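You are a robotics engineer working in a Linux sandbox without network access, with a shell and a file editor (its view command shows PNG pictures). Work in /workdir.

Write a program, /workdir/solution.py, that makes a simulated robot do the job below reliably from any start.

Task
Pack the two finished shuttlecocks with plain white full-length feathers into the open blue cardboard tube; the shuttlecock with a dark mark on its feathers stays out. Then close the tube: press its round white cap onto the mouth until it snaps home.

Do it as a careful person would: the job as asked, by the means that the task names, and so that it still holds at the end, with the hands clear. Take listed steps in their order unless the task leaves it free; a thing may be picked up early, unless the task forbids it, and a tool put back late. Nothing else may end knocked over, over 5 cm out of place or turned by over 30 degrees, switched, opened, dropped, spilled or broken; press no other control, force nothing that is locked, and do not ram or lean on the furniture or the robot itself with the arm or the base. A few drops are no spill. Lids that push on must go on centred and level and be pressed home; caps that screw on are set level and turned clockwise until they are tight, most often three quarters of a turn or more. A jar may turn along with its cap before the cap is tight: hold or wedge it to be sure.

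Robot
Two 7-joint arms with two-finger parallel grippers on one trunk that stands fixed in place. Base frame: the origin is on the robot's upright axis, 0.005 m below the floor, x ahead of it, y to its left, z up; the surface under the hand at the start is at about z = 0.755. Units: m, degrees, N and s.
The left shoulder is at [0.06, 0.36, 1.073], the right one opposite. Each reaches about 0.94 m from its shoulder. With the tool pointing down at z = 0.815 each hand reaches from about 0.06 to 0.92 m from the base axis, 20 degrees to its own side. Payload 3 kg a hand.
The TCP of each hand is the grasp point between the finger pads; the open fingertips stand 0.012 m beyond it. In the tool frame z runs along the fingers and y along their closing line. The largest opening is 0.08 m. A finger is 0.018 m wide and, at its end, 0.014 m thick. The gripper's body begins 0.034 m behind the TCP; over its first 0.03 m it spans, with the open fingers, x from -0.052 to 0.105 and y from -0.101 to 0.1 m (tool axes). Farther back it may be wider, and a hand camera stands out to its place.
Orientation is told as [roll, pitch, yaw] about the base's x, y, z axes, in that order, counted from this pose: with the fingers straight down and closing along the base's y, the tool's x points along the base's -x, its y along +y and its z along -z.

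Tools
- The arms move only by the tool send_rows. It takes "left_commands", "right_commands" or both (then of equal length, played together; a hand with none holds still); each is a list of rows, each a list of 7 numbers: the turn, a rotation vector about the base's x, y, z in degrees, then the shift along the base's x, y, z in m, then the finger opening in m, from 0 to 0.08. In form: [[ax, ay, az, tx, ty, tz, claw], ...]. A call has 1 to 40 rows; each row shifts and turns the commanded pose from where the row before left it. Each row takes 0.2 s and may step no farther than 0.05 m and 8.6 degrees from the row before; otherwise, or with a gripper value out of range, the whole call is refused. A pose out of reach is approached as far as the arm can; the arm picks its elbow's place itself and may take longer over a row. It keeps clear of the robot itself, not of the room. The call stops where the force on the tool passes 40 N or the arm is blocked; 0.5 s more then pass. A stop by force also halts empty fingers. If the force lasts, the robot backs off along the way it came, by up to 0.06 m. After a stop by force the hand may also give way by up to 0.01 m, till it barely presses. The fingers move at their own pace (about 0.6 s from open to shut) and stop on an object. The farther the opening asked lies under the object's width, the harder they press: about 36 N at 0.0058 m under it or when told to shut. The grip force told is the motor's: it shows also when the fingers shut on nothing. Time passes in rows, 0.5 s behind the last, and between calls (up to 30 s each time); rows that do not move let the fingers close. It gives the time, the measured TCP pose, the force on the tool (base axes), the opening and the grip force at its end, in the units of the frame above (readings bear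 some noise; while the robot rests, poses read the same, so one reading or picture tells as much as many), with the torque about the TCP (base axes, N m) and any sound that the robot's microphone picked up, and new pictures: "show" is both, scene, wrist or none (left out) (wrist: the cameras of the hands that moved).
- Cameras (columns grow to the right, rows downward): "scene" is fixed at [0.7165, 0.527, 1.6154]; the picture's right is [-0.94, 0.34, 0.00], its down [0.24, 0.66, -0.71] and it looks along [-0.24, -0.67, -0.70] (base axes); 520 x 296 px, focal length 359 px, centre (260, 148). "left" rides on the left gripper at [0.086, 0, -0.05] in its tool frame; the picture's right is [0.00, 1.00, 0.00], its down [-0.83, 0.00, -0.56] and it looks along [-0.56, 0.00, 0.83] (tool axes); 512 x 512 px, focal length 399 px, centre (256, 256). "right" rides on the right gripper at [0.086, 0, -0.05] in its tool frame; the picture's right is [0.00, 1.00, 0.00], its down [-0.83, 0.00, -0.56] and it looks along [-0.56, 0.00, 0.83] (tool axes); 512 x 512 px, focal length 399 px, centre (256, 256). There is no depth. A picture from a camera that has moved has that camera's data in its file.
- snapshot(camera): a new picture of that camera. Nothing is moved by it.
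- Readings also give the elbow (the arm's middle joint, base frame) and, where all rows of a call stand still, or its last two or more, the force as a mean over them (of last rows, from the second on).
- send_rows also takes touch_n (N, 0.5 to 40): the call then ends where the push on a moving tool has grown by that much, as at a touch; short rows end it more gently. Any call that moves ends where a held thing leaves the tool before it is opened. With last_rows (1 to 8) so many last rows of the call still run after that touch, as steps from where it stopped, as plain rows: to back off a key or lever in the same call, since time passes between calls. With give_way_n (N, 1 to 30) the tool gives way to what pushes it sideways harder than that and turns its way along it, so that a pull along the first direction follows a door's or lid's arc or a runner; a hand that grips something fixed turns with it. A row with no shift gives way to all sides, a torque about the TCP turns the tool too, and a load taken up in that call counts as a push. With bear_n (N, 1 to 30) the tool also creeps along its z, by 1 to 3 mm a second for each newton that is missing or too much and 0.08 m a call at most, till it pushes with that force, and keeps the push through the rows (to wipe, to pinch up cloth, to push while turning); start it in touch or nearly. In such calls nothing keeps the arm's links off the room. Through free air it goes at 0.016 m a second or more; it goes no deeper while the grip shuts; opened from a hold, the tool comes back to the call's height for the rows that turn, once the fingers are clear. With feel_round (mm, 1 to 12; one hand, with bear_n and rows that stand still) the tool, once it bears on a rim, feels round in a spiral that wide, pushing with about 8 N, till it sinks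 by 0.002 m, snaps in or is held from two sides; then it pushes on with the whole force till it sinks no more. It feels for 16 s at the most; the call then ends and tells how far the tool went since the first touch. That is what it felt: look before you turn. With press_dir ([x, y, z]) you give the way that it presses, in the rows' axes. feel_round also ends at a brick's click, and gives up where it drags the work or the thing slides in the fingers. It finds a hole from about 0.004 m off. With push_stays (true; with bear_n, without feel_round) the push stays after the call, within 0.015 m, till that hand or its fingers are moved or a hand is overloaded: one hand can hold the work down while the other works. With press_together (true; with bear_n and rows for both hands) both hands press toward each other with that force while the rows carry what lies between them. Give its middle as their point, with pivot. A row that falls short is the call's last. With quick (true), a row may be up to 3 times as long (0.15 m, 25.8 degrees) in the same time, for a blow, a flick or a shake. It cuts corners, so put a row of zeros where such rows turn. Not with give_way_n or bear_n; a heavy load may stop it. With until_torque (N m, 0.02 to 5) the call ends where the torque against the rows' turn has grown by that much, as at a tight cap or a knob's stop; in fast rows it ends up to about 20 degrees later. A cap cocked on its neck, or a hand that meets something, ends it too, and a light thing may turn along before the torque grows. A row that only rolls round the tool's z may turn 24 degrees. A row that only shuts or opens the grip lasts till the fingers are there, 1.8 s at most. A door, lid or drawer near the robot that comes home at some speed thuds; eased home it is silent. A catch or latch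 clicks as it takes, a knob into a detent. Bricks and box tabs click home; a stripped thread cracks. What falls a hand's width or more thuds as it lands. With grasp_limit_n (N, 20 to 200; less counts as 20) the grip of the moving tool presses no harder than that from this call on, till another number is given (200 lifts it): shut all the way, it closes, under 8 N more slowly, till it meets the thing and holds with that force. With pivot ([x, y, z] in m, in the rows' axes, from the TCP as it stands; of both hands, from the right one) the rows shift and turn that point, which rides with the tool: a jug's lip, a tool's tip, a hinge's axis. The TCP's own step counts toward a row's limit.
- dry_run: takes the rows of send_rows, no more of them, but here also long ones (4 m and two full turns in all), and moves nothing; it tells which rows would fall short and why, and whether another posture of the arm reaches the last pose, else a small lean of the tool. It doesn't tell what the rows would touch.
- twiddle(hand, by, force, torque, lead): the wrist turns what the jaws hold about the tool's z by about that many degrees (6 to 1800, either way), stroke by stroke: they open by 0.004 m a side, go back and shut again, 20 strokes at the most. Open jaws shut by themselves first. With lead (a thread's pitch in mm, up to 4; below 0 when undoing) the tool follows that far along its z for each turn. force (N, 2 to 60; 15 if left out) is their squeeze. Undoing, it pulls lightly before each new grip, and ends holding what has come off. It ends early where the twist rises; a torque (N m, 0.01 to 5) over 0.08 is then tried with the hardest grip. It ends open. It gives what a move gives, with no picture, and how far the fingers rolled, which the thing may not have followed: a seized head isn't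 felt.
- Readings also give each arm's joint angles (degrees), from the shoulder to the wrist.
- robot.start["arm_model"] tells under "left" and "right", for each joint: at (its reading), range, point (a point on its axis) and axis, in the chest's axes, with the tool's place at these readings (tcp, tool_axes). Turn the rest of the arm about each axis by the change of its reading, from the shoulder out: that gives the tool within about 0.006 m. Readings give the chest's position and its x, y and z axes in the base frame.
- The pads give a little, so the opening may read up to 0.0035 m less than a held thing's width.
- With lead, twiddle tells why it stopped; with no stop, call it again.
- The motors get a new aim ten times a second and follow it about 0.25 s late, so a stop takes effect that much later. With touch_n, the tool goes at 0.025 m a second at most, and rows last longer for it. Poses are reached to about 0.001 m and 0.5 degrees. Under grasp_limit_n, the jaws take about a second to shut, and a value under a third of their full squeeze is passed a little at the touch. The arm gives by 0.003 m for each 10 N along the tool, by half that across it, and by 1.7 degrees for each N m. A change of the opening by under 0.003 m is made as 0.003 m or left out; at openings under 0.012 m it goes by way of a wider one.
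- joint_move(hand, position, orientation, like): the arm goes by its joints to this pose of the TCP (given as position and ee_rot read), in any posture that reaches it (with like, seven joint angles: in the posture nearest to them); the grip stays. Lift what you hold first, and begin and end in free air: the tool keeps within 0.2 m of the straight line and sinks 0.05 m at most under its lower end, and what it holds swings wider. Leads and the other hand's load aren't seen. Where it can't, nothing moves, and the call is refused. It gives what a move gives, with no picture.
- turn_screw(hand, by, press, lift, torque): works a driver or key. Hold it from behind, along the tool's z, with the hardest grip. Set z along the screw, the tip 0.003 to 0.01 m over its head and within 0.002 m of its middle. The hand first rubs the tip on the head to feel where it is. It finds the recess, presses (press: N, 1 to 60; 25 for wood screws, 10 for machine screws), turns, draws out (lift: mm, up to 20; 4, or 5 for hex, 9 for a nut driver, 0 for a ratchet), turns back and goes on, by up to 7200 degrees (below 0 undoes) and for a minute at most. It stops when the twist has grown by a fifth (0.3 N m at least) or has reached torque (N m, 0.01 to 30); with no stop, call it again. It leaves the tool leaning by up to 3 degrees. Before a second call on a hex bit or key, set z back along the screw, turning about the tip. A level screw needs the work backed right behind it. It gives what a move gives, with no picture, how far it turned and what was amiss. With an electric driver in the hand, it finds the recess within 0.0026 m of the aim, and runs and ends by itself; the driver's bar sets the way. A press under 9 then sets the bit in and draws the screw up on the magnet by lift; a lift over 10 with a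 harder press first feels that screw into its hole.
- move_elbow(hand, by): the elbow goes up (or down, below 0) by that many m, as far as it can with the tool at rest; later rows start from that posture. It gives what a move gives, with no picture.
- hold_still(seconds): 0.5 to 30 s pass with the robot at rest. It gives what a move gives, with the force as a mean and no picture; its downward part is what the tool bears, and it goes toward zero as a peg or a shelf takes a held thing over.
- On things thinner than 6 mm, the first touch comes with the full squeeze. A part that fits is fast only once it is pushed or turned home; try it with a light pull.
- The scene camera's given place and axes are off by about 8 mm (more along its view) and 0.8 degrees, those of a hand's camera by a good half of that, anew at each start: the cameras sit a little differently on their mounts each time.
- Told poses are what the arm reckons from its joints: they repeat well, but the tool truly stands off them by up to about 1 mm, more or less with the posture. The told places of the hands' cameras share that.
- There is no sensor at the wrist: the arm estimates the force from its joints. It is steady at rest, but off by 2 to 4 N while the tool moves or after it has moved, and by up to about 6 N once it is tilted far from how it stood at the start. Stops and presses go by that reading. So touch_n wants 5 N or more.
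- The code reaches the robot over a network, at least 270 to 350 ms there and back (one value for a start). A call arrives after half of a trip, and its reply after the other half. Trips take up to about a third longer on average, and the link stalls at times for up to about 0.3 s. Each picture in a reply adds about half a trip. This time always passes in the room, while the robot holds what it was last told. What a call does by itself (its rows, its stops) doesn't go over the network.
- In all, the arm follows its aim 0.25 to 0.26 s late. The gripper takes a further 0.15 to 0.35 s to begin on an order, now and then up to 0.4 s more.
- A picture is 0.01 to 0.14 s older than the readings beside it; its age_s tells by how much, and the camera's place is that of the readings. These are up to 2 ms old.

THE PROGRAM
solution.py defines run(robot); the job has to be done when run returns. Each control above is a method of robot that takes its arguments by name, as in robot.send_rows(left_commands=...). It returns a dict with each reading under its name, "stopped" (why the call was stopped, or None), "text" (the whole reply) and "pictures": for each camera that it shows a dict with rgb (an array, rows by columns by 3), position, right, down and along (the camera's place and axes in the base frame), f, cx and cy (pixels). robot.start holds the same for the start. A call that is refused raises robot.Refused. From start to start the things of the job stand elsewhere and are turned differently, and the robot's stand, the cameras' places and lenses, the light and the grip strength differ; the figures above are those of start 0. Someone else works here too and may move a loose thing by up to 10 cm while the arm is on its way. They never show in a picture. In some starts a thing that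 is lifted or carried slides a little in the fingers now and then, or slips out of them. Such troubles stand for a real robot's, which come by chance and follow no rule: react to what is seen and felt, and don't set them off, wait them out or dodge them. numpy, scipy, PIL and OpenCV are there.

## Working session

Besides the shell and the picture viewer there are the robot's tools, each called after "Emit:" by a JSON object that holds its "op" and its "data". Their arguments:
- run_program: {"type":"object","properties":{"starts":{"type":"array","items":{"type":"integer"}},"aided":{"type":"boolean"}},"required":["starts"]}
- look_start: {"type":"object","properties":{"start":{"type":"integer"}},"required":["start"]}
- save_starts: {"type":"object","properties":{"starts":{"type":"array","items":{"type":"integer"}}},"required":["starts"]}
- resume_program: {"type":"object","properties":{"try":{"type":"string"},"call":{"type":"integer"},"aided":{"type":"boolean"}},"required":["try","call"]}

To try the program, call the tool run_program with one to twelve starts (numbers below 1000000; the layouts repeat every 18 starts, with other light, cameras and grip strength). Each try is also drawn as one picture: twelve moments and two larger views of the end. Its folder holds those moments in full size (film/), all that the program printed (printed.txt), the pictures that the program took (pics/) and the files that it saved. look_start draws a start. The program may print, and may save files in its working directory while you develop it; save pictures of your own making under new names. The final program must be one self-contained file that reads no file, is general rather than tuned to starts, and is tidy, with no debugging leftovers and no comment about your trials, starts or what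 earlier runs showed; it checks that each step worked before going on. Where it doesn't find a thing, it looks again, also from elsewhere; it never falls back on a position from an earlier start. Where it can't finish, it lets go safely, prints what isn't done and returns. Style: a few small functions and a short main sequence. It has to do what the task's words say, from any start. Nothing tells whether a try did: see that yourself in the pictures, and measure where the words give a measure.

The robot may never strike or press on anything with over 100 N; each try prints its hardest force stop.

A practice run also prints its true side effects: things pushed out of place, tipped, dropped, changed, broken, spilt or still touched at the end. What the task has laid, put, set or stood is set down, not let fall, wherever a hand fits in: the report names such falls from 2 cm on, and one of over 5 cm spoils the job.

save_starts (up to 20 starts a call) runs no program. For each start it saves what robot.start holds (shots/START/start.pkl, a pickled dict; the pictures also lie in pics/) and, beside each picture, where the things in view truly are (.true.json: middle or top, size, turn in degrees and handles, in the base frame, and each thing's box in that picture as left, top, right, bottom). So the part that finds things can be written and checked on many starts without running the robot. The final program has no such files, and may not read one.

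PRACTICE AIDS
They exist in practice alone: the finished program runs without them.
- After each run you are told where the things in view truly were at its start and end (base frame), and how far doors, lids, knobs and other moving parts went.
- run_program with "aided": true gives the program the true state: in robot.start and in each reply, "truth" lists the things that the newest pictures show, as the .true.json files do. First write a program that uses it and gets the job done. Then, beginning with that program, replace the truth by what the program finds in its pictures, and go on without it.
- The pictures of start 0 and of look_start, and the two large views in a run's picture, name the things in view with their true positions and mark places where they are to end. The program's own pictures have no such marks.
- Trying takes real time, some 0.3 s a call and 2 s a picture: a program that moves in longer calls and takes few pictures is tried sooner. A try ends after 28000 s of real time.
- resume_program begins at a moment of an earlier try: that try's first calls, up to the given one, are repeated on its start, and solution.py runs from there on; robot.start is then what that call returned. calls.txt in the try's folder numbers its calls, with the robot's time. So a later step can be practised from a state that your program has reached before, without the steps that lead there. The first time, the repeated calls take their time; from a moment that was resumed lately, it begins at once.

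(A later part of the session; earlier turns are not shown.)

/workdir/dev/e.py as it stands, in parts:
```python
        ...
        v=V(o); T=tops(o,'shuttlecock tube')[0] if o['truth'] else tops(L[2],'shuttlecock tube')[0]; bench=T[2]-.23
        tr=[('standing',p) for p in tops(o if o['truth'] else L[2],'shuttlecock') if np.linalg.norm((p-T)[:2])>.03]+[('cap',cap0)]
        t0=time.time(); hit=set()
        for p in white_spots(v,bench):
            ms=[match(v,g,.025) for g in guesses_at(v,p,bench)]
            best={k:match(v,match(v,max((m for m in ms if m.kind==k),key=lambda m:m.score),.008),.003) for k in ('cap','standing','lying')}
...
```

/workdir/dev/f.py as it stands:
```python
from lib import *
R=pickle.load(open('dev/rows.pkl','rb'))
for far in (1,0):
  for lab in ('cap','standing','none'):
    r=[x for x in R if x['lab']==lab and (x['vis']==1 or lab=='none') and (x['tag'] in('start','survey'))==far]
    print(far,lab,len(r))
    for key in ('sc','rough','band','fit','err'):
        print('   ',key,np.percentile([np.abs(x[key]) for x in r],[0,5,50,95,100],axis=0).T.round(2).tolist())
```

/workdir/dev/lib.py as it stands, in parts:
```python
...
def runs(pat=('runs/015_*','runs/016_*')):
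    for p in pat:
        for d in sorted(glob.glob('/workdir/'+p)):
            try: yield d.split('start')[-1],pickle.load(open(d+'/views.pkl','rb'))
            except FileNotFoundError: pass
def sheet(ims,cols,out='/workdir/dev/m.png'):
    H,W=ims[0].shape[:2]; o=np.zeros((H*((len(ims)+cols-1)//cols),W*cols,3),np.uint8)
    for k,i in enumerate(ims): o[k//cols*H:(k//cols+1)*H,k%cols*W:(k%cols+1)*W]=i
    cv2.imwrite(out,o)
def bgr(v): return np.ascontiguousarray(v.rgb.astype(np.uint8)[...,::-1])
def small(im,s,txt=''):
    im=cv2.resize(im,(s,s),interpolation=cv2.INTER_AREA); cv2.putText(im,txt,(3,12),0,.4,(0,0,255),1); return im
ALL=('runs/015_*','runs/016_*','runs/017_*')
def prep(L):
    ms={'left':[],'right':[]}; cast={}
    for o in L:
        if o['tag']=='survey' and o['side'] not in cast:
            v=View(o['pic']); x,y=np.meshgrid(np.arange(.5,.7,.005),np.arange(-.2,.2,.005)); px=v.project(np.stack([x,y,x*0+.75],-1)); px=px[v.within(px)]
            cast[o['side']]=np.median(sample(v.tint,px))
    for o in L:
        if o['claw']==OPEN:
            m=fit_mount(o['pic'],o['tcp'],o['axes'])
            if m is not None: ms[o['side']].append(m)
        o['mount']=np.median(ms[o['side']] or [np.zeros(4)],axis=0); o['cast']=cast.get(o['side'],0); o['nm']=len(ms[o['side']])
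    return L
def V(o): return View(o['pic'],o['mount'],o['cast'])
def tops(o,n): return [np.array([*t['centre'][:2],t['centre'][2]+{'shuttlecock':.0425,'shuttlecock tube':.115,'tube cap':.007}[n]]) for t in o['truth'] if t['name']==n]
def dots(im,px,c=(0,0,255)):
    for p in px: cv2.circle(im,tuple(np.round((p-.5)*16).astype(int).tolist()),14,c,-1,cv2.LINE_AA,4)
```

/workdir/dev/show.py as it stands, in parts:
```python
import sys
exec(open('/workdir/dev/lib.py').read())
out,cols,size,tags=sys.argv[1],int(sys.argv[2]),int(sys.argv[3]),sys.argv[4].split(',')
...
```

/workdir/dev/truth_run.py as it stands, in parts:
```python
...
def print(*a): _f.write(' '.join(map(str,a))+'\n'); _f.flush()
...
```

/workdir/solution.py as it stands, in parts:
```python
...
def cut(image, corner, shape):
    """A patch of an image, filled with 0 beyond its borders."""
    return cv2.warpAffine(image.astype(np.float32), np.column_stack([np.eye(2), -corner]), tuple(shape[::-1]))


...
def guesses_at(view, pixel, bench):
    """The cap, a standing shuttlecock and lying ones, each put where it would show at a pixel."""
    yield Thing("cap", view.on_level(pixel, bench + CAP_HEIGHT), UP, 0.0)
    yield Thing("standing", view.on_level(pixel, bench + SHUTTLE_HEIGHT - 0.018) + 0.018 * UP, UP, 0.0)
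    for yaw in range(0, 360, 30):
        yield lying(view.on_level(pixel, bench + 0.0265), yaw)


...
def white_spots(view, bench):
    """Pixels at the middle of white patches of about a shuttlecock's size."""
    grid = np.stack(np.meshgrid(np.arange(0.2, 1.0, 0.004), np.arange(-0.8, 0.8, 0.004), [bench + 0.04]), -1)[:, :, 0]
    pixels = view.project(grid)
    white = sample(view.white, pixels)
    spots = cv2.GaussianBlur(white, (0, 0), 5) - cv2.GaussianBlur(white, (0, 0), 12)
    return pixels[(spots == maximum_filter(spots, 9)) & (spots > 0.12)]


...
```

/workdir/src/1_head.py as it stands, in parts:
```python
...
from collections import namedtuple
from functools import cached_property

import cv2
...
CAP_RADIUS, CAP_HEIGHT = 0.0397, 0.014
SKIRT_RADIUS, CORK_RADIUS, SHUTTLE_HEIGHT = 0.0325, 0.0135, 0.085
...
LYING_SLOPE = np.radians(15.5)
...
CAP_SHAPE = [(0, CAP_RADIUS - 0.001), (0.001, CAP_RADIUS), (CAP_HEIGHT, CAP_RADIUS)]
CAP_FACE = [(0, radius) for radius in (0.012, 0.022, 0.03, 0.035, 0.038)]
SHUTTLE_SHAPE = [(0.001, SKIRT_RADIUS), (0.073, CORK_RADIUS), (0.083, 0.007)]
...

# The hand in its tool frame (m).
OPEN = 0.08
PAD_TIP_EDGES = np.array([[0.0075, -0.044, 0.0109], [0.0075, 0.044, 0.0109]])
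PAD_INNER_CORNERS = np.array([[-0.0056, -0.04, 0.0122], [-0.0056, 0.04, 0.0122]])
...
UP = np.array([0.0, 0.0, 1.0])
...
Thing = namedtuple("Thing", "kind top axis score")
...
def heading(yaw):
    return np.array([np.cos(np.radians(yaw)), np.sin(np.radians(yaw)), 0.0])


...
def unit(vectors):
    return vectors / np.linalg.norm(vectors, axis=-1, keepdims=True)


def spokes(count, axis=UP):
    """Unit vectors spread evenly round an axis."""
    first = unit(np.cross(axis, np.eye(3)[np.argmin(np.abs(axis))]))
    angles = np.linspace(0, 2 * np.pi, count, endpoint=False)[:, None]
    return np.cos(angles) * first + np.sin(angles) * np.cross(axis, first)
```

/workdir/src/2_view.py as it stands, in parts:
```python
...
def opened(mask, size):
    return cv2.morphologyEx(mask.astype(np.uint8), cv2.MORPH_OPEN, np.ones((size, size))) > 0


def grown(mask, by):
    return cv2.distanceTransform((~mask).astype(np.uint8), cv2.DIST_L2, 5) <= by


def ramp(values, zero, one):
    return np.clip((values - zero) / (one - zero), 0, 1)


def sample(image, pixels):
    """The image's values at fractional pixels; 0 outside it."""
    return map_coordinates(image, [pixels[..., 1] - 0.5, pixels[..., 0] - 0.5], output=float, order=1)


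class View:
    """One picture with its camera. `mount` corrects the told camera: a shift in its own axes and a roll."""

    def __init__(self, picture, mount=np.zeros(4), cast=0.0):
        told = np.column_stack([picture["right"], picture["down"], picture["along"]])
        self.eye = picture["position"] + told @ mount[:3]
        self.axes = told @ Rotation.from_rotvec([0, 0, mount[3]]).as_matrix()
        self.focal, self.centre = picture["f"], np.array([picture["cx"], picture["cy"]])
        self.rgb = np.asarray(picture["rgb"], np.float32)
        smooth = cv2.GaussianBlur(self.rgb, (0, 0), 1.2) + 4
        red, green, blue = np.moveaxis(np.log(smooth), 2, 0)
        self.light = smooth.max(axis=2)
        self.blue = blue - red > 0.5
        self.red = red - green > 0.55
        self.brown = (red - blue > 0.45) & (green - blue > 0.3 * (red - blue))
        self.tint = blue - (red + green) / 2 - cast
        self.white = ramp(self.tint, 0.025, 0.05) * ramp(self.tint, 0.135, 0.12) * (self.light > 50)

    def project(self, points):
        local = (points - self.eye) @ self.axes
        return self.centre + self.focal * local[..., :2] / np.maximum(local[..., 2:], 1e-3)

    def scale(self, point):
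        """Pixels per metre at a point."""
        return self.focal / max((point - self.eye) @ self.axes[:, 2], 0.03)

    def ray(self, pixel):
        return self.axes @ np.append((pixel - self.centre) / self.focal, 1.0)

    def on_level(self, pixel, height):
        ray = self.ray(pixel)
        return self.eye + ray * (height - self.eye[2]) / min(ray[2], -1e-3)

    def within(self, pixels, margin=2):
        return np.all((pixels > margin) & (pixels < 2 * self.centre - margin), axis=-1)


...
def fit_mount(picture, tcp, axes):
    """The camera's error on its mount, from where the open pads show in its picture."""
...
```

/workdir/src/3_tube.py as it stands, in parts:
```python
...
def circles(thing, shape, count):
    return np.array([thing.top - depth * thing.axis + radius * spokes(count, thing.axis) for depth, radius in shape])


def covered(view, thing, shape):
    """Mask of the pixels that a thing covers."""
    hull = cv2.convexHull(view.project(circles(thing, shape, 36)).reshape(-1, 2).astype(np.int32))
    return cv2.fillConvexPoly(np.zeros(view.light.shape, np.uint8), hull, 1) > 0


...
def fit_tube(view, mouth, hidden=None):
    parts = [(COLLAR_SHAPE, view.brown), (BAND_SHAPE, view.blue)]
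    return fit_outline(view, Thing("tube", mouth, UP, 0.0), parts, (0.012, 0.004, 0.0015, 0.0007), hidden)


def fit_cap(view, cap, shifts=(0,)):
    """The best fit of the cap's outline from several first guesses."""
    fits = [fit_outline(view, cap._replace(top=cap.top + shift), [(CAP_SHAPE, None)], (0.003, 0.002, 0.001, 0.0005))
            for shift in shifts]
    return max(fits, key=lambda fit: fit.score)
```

View /workdir/dev/m.png

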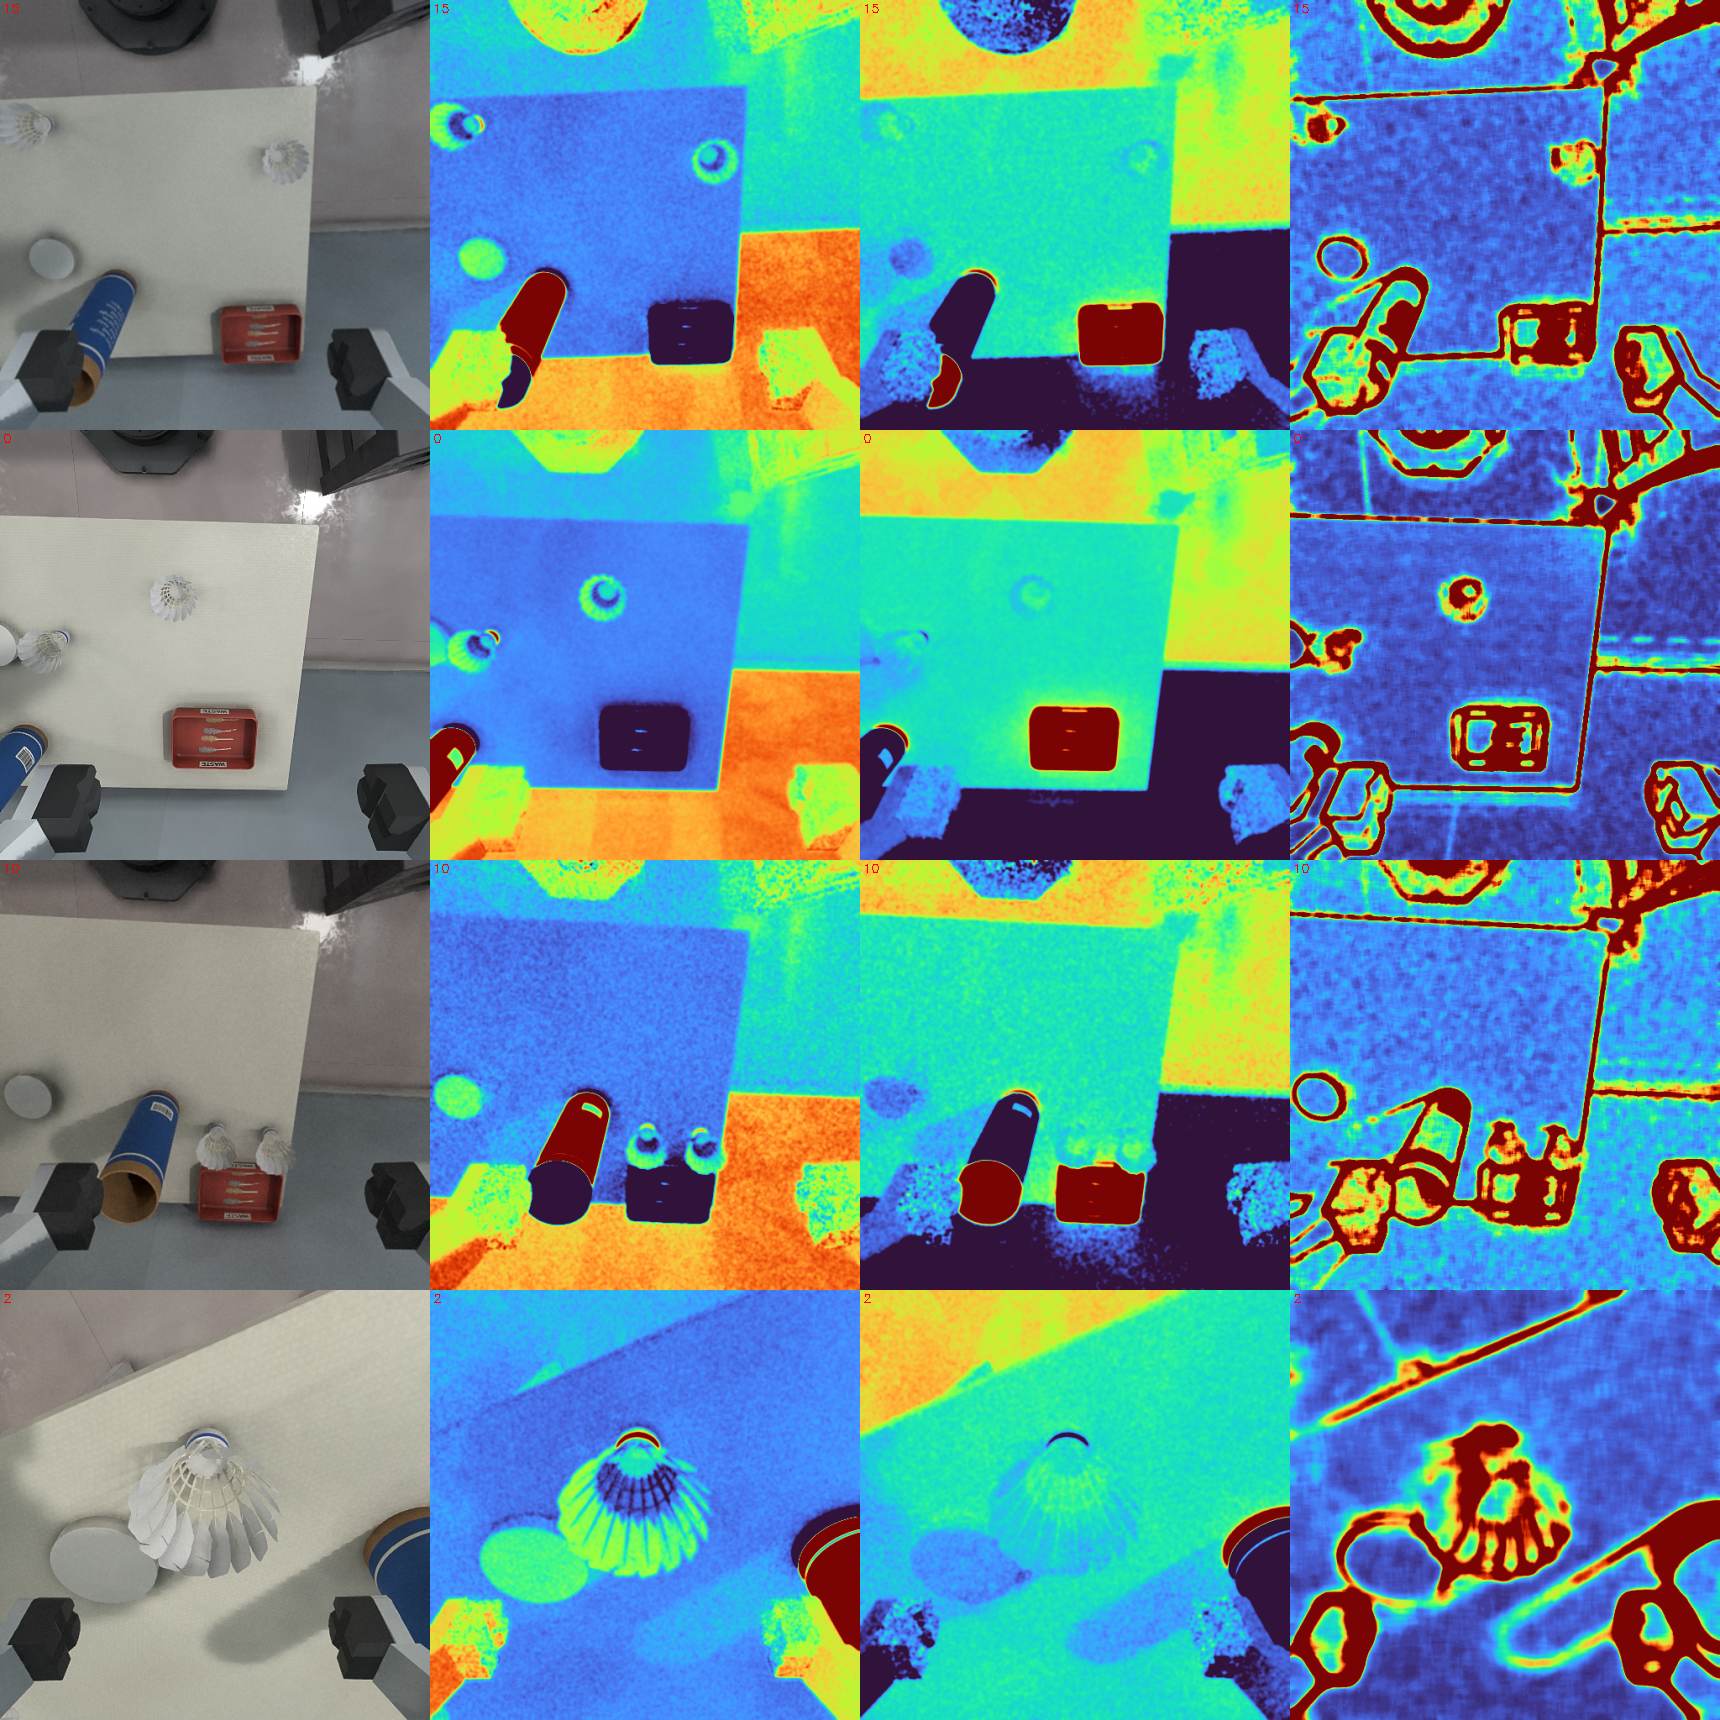

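```bash
cd /workdir && python3 - <<'EOF'
v=open('src/2_view.py').read()
a=v.index('class View:'); b=v.index('    def project')
v=v[:a]+'''class View:
    """One picture of a hand camera, with its colours judged against the cream bench.

    `mount` corrects the told camera by a shift in its own axes and a roll. `fingertips` are two points
    that bound the picture's lower corners, where the fingers show.
    """

    def __init__(self, picture, mount, bench_colour, fingertips):
        told = np.column_stack([picture["right"], picture["down"], picture["along"]])
        self.eye = picture["position"] + told @ mount[:3]
        self.axes = told @ Rotation.from_rotvec([0, 0, mount[3]]).as_matrix()
        self.focal, self.centre = picture["f"], np.array([picture["cx"], picture["cy"]])
        self.rgb = np.asarray(picture["rgb"], np.float32)
        (left, top), (right, _) = np.maximum(self.project(fingertips), 0).astype(int)
        self.free = np.ones(self.rgb.shape[:2], bool)
        self.free[top:, :left] = self.free[top:, right:] = False

        colour = (cv2.GaussianBlur(self.rgb, (0, 0), 1.2) + 4) / (bench_colour + 4)
        red, green, blue = np.moveaxis(np.log(colour), 2, 0)
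        cool, pink = blue - (red + green) / 2, red - green
        self.light = colour.mean(axis=2)
        self.blue = blue - red > 0.6
        self.red = pink > 0.55
        self.brown = (red - blue > 0.35) & (green - blue > 0.25 * (red - blue))
        self.bluish = ramp(cool, 0.17, 0.3) * ~grown(opened(self.blue, 15), 8)
        self.wall = (cool > 0.1) & (cool < 0.25) & (pink < -0.04) & self.free
        self.bench = (np.abs(cool) < 0.04) & (np.abs(pink) < 0.025) & self.free
        self.white = (ramp(cool, 0.025, 0.05) * ramp(cool, 0.16, 0.13) * ramp(pink, -0.06, -0.045)
                      * ramp(pink, 0.035, 0.02) * (self.light > 0.35) * self.free)

'''+v[b:]
open('src/2_view.py','w').write(v)
h=open('src/1_head.py').read()
a=h.index('CAP_FACE'); b=h.index('\n# The hand in its')
h=h[:a]+'''CAP_FACE = [(0, CAP_RADIUS), (0, 0)]
FEATHERS = [(0.002, SKIRT_RADIUS), (0.032, 0.0215)]
CORK = [(0.06, 0), (0.06, CORK_RADIUS), (0.073, CORK_RADIUS), (0.083, 0.007)]
CORK_BAND = [(0.0635, CORK_RADIUS), (0.0675, CORK_RADIUS)]
'''+h[b:]
h=h.replace("PAD_TIP_EDGES =","FINGERTIPS = np.array([[0.008, -0.031, 0.012], [0.008, 0.031, 0.012]])\nPAD_TIP_EDGES =",1).replace("from functools import cached_property\n","")
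open('src/1_head.py','w').write(h)
l=open('dev/lib.py').read()
a=l.index('def prep'); b=l.index('def tops')
l=l[:a]+'''def prep(L):
    ms={'left':[],'right':[]}; cast={}
    for o in L:
        if o['tag']=='survey' and o['side'] not in cast:
            v=View(o['pic'],np.zeros(4),np.ones(3),o['tcp']+FINGERTIPS@o['axes'].T); x,y=np.meshgrid(np.arange(.5,.7,.005),np.arange(-.2,.2,.005)); px=v.project(np.stack([x,y,x*0+.75],-1)); px=px[v.within(px)].astype(int)
            c=np.log(cv2.GaussianBlur(v.rgb,(0,0),2)[px[:,1],px[:,0]]+4); m=c.mean(1,keepdims=True)
            cast[o['side']]=np.exp(np.median(c-m,0)+np.median(m))-4
    for o in L:
        if 'mount' in o: continue
        if o['claw']==OPEN:
            m=fit_mount(o['pic'],o['tcp'],o['axes'])
            if m is not None: ms[o['side']].append(m)
        o['mount']=np.median(ms[o['side']] or [np.zeros(4)],axis=0); o['cast']=cast.get(o['side'],0); o['nm']=len(ms[o['side']])
    return L
def V(o): return View(o['pic'],o['mount'],o['cast'],o['tcp']+FINGERTIPS@o['axes'].T)
'''+l[b:]
open('dev/lib.py','w').write(l)
EOF
cat > src/4_white.py <<'EOF'
# ---------------------------------------------------------------- finding the cap and the shuttlecocks

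AROUND, GAPS, WHITE, BAND = 1, 2, 3, 4


def quads(view, thing, shape):
    """The facets of a shape as quadrilaterals in the picture."""
    rings = view.project(circles(thing, shape, 24))
    turned = np.roll(rings, 1, axis=1)
    return np.stack([rings[:-1], turned[:-1], turned[1:], rings[1:]], axis=2).reshape(-1, 4, 2)


def draw(view, thing):
    """How a thing would look: the corner of its patch in the picture, and that patch painted with its parts."""
    layers = [(WHITE, quads(view, thing, CAP_FACE))]
    if thing.kind != "cap":
        facing = spokes(24, thing.axis) @ unit(view.eye - thing.top) > 0.1
        layers = [(GAPS, quads(view, thing, CORK)), (WHITE, quads(view, thing, CORK[:2])),
                  (BAND, quads(view, thing, CORK_BAND)[facing]), (WHITE, quads(view, thing, FEATHERS))]
    pixels = np.concatenate([facets.reshape(-1, 2) for _, facets in layers]).clip(-200, 800).astype(np.float32)
    margin = int(0.007 * view.scale(thing.top)) + 2
    corner = np.floor(pixels.min(axis=0)).astype(int) - margin
    paint = np.zeros((np.ceil(pixels.max(axis=0)).astype(int) + margin - corner)[::-1], np.uint8)
    for part, facets in [(GAPS, [cv2.convexHull(pixels)[:, 0]])] + layers:
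        for facet in facets:
            cv2.fillConvexPoly(paint, np.round((facet - corner - 0.5) * 16).astype(np.int32), part, shift=4)
    paint[grown(paint > 0, margin) & (paint == 0)] = AROUND
    return corner, paint


def cut(image, corner, shape):
    """A patch of an image, filled with 0 beyond its borders."""
    return cv2.warpAffine(image.astype(np.float32), np.column_stack([np.eye(2), -corner]), tuple(shape[::-1]))


def match(view, thing, reach):
    """Slide a thing over the bench to where the picture looks most like it."""
    corner, paint = draw(view, thing)
    span = int(reach * view.scale(thing.top)) + 1

    def share(image, part):
        weights = (paint == part) / max(np.sum(paint == part), 0.005 * paint.size)
        window = cut(image, corner - span, np.add(paint.shape, 2 * span))
        return cv2.matchTemplate(window, weights.astype(np.float32), cv2.TM_CCORR)

    plain = view.free - view.white
    scores = share(view.white, WHITE) + share(plain, AROUND) - 0.5 * share(view.free, AROUND) - 0.5
    scores += 0.3 * share(view.bluish, BAND) - 0.3 * (thing.kind != "cap") * (share(view.white, GAPS) - 0.4)
    _, score, _, best = cv2.minMaxLoc(scores)
    return thing._replace(top=view.on_level(view.project(thing.top) + best - span, thing.top[2]), score=score)


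def white_pixels(view, thing):
    return quads(view, thing, np.linspace(*(CAP_FACE if thing.kind == "cap" else FEATHERS), 6)).mean(axis=1)


def roughness(view, thing):
    """How much the brightness varies over a thing: little on the cap, much on feathers."""
    blurred = cv2.GaussianBlur(view.light, (0, 0), 0.0015 * view.scale(thing.top) + 1)
    return np.median(sample(np.abs(view.light / blurred - 1), white_pixels(view, thing)))


def band_seen(view, thing):
    """The share of the cork's blue band that shows where it should."""
    corner, paint = draw(view, thing)
    return cut(view.bluish, corner, paint.shape)[paint == BAND].sum() / max(1, np.sum(paint == BAND))


def guesses_at(view, pixel, bench):
    """The cap, a standing shuttlecock and lying ones, each put where it would show at a pixel."""
    yield Thing("cap", view.on_level(pixel, bench + CAP_HEIGHT), UP, 0.0)
    yield Thing("standing", view.on_level(pixel, bench + SHUTTLE_HEIGHT - 0.018) + 0.018 * UP, UP, 0.0)
    for yaw in range(0, 360, 30):
        axis = heading(yaw) * np.cos(LYING_SLOPE) + UP * np.sin(LYING_SLOPE)
        yield Thing("lying", view.on_level(pixel, bench + 0.0265) + 0.018 * axis, axis, 0.0)


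def white_spots(view, bench):
    """Pixels at the middle of white patches of about a shuttlecock's size."""
    grid = np.stack(np.meshgrid(np.arange(0.2, 1.0, 0.004), np.arange(-0.8, 0.8, 0.004), [bench + 0.04]), -1)[:, :, 0]
    pixels = view.project(grid)
    white = sample(view.white, pixels)
    spots = cv2.GaussianBlur(white, (0, 0), 6) - cv2.GaussianBlur(white, (0, 0), 14)
    return pixels[(spots == maximum_filter(spots, 9)) & (spots > 0.12)]


EOF
sed -i 's/match(v,g,.025)/match(v,g,.035)/' dev/e.py; time python3 dev/e.py; python3 dev/f.py
```

```text
missed 11 7 near standing [264.14 248.63]
missed 16 2 survey standing [ 58.64 384.91]
missed 6 7 near standing [251.55 246.13]
missed 101 7 near standing [253.27 277.89]
missed 106 2 survey standing [ 54.1  384.87]
missed 108 0 start standing [ 95.35 114.94]
missed 110 7 near standing [262.58 293.04]
0.7831177711486816
1 cap 68
    sc [[0.51, 0.53, 0.74, 0.93, 0.94], [0.47, 0.5, 0.61, 0.72, 0.75], [0.46, 0.5, 0.66, 0.76, 0.81]]
    rough [0.07, 0.09, 0.22, 0.36, 0.4]
    band [0.0, 0.0, 0.0, 0.0, 0.0]
    fit [0.63, 0.7, 1.0, 1.0, 1.0]
    err [[0.02, 0.31, 2.0, 5.19, 7.35], [0.08, 0.18, 1.49, 4.11, 5.72]]
1 standing 110
    sc [[0.19, 0.33, 0.42, 0.48, 0.51], [0.38, 0.58, 0.7, 0.79, 0.83], [0.36, 0.46, 0.54, 0.6, 0.65]]
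    rough [0.81, 0.99, 1.38, 2.11, 2.62]
    band [0.0, 0.0, 0.0, 0.01, 0.2]
    fit [0.0, 0.0, 0.65, 0.75, 0.84]
    err [[0.01, 0.11, 1.74, 4.98, 9.31], [0.01, 0.06, 1.3, 4.69, 5.82]]
1 none 408
    sc [[0.0, 0.09, 0.32, 0.42, 0.53], [0.04, 0.18, 0.31, 0.45, 0.52], [0.27, 0.36, 0.57, 0.76, 0.84]]
    rough [0.06, 0.33, 1.5, 3.7, 7.35]
    band [0.0, 0.0, 0.0, 0.0, 1.0]
    fit [0.0, 0.0, 0.0, 0.44, 0.53]
    err [[0.0, 0.0, 0.0, 0.0, 0.0], [0.0, 0.0, 0.0, 0.0, 0.0]]
0 cap 39
    sc [[0.31, 0.6, 0.75, 0.96, 0.96], [0.01, 0.03, 0.17, 0.54, 0.89], [0.47, 0.52, 0.65, 0.85, 0.87]]
    rough [0.11, 0.11, 0.31, 0.64, 0.71]
    band [0.0, 0.0, 0.0, 0.0, 0.0]
    fit [0.0, 0.71, 0.94, 0.99, 1.0]
    err [[0.01, 0.02, 0.79, 2.5, 7.83], [0.0, 0.03, 0.55, 3.53, 15.72]]
0 standing 55
    sc [[0.35, 0.37, 0.43, 0.48, 0.51], [0.29, 0.51, 0.93, 1.01, 1.04], [0.46, 0.48, 0.54, 0.64, 0.72]]
    rough [2.05, 2.23, 3.09, 4.32, 5.08]
    band [0.0, 0.12, 0.65, 0.79, 0.81]
    fit [0.24, 0.26, 0.36, 0.46, 0.56]
    err [[0.12, 0.22, 0.83, 7.46, 13.97], [0.08, 0.13, 0.53, 6.15, 9.45]]
0 none 41
    sc [[0.0, 0.1, 0.24, 0.4, 0.47], [0.02, 0.03, 0.22, 0.63, 0.7], [0.08, 0.18, 0.39, 0.65, 0.67]]
    rough [0.26, 0.29, 0.69, 4.1, 8.49]
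    band [0.0, 0.0, 0.0, 0.72, 0.94]
    fit [0.0, 0.0, 0.0, 0.46, 0.64]
    err [[0.0, 0.0, 0.0, 0.0, 0.0], [0.0, 0.0, 0.0, 0.0, 0.0]]
real	2m23.613s
user	2m23.424s
sys	0m1.218s
```

```bash
cd /workdir && cat > dev/d.py <<'EOF'
from lib import *
caps={}
for s,L in runs(ALL):
    tr=json.load(open(f'shots/{int(s)%18}/pics/000_left.true.json'))['things']
    P=np.array([t['centre'][:2] for t in tr if 'shuttlecock' in t['name']])
    ch=[]
    for o in L[2:]:
        T=tops(o,'shuttlecock tube')[0]
        for t in o['truth']:
            c=np.array(t['centre'])
            if t['name']=='tube cap':
                if c[2]<.8 and o['tag']!='capheld': caps.setdefault(int(s)%18,set()).add(tuple(c[:2].tolist()))
            elif t['name']=='shuttlecock tube' or np.linalg.norm(c[:2]-T[:2])>.03: ch.append(np.linalg.norm(P-c[:2],axis=1).min())
    print(s,round(max(ch)*1e3),end='; ')
print(caps)
ims=[]
for s,L in runs(ALL):
    prep(L)
    for o in L:
        if o['tag'] in('over',):
            v=V(o); T=tops(o,'shuttlecock tube')[0]; hid=grown(covered(v,Thing('',o['tcp']+.005*UP,UP,0),FEATHERS+CORK),8); t=fit_tube(v,T+[.002,-.002,.002],hid)
            if t.score<.7 or np.abs(t.top-T).max()>.0015: print(s,((t.top-T)*1e3).round(1),t.score)
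            if s in('1','9','16','6'): ims.append(small(bgr(v),300,s))
sheet(ims[::2],4)
EOF
python3 dev/d.py
```

```text
1 0; 13 0; 5 1; 9 1; 0 1; 10 0; 11 1; 12 0; 14 0; 15 1; 16 0; 2 1; 3 1; 4 0; 6 1; 8 1; 101 1; 102 1; 103 0; 104 1; 105 1; 106 0; 107 1; 108 1; 109 0; 110 1; 111 1; 112 0; {1: {(0.66, -0.149)}, 13: {(0.675, -0.049)}, 5: {(0.582, -0.258)}, 9: {(0.625, -0.106)}, 0: {(0.578, -0.148)}, 10: {(0.631, -0.103)}, 11: {(0.507, -0.111)}, 12: {(0.573, -0.178)}, 14: {(0.568, -0.086)}, 15: {(0.661, -0.069)}, 16: {(0.656, -0.144)}, 2: {(0.516, -0.045)}, 3: {(0.516, -0.124)}, 4: {(0.514, -0.117)}, 6: {(0.671, -0.113)}, 8: {(0.562, -0.121)}, 17: {(0.596, -0.271)}}
1 [ 0.5  0.1 -0.5] 0.54375
1 [ 0.1  0.3 -0.1] 0.5375
13 [ 0.   0.1 -1.6] 0.76875
9 [-0.5 -0.1 -0.9] 0.6625
9 [-0.9  0.1 -0.3] 0.6875
8 [-1.5  0.5 -0.4] 0.8
105 [ 0.   1.9 -1.4] 0.76875
105 [ 0.1  1.9 -1.3] 0.775
106 [-2.5 -0.7  0.8] 0.7125
109 [ 0.   0.1 -0.9] 0.53125
109 [-0.8 -0.2 -1.3] 0.5375
```

View /workdir/dev/m.png

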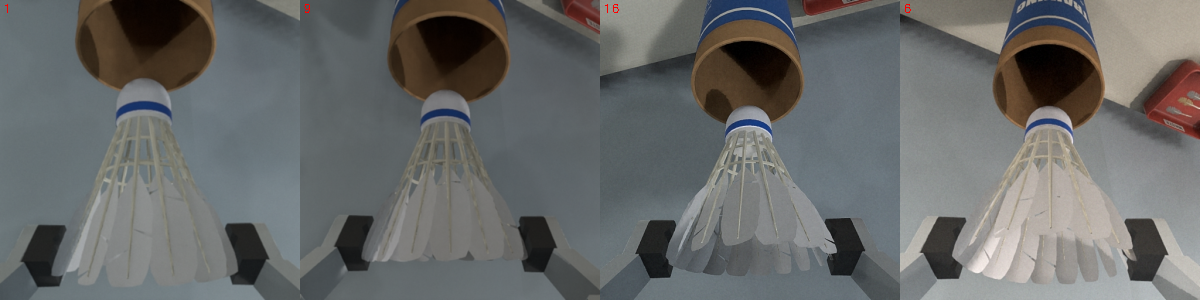

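```bash
cd /workdir && cat > dev/d.py <<'EOF'
from lib import *
d=pickle.load(open('shots/0/start.pkl','rb')); print(d['arm_model']['left']['range'])
rng=np.random.default_rng(0); dk=[]
for s,L in runs(ALL):
    prep(L)
    for o in L:
        if o['tag'] in('capheld','capover'):
            v=V(o); C=tops(o,'tube cap')[0]; f=np.cross(o['axes'][:,1],UP); t0=time.time()
            g=C+f*rng.uniform(-.008,.008)+UP*rng.uniform(-.003,.003)
            c=fit_cap(v,Thing('cap',g,UP,0),[f*a+UP*b for a in (-.008,-.004,0,.004,.008) for b in (0,)]); c0=fit_cap(v,Thing('cap',C,UP,0))
            if c.score<.7 or np.abs(c.top-C).max()>.0015: print(s,o['tag'],((c.top-C)*1e3).round(1),c.score,c0.score,np.degrees(c.axis[:2]).round(1))
        if o['tag'] in('near','survey'):
            v=V(o)
            for q in tops(o,'shuttlecock'):
                t=Thing('standing',q,UP,0)
                if q[2]<.85 and v.within(white_pixels(v,t)).all():
                    t=match(v,t,.01)
                    if t.score>.5:
                        l=sample(v.light,white_pixels(v,t)); dk.append([np.mean(l<k*np.median(l)) for k in (.5,.6,.7)])
print(time.time()-t0,np.percentile(dk,[50,95,100],axis=0))
EOF
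python3 dev/d.py; grep -l "fall short" -r runs/*/printed.txt | head -3; grep -h "fall short" -r runs/*/printed.txt | cut -c1-400 | head -3; ls runs/002_start0/pics
```

```text
[[-164.0, 164.0], [-99.0, 99.0], [-164.0, 164.0], [6.0, 174.0], [-164.0, 164.0], [-33.0, 179.0], [-209.0, 119.0]]
13 capheld [ 0.3 -0.  -0.1] 0.66875 0.66875 [ 0.4 -0. ]
5 capheld [ 0.3 -1.7 -1.1] 0.65625 0.64375 [0.3 0.2]
0 capheld [ 0.1  0.3 -0.4] 0.6625 0.65 [-0.3 -0. ]
103 capheld [ 0.2  0.9 -0.3] 0.64375 0.64375 [0.4 0.4]
104 capheld [ 0.2 -0.6  0.8] 0.5875 0.5875 [ 0.1 -0.1]
104 capover [-0.1 -1.1  0.3] 0.6 0.6 [-0.1 -0.3]
108 capheld [-0.8 -0.   0.1] 0.44375 0.40625 [-0.9 -0.5]
108 capover [ 0.1  0.1 -0.2] 0.6125 0.6125 [ 0.2 -0.3]
109 capheld [ 0.2  0.3 -0.1] 0.6375 0.55625 [-0.5  0.7]
0.2444593906402588 [[0.   0.   0.  ]
 [0.   0.   0.02]
 [0.03 0.04 0.04]]
runs/012_start1/printed.txt
{'stopped': None, 'text': 'right hand would fall short: row 6, 7 (row 6: the arm is stretched; short by 0.006 m and 0.0 degrees; no clear posture reaches the last pose from here)', 'right hand would fall short': 'row 6, 7 (row 6: the arm is stretched; short by 0.006 m and 0.0 degrees; no clear posture reaches the last pose from here)', 'truth': [{'name': 'shuttlecock', 'centre': [0.463, 0.105, 0.7
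000_left.json
000_left.png
000_right.json
000_right.png
000_scene.json
000_scene.png
001_right.json
001_right.png
002_right.json
002_right.png
005_left.json
005_left.png
007_left.json
007_left.png
010_left.json
010_left.png
011_left.json
011_left.png
```

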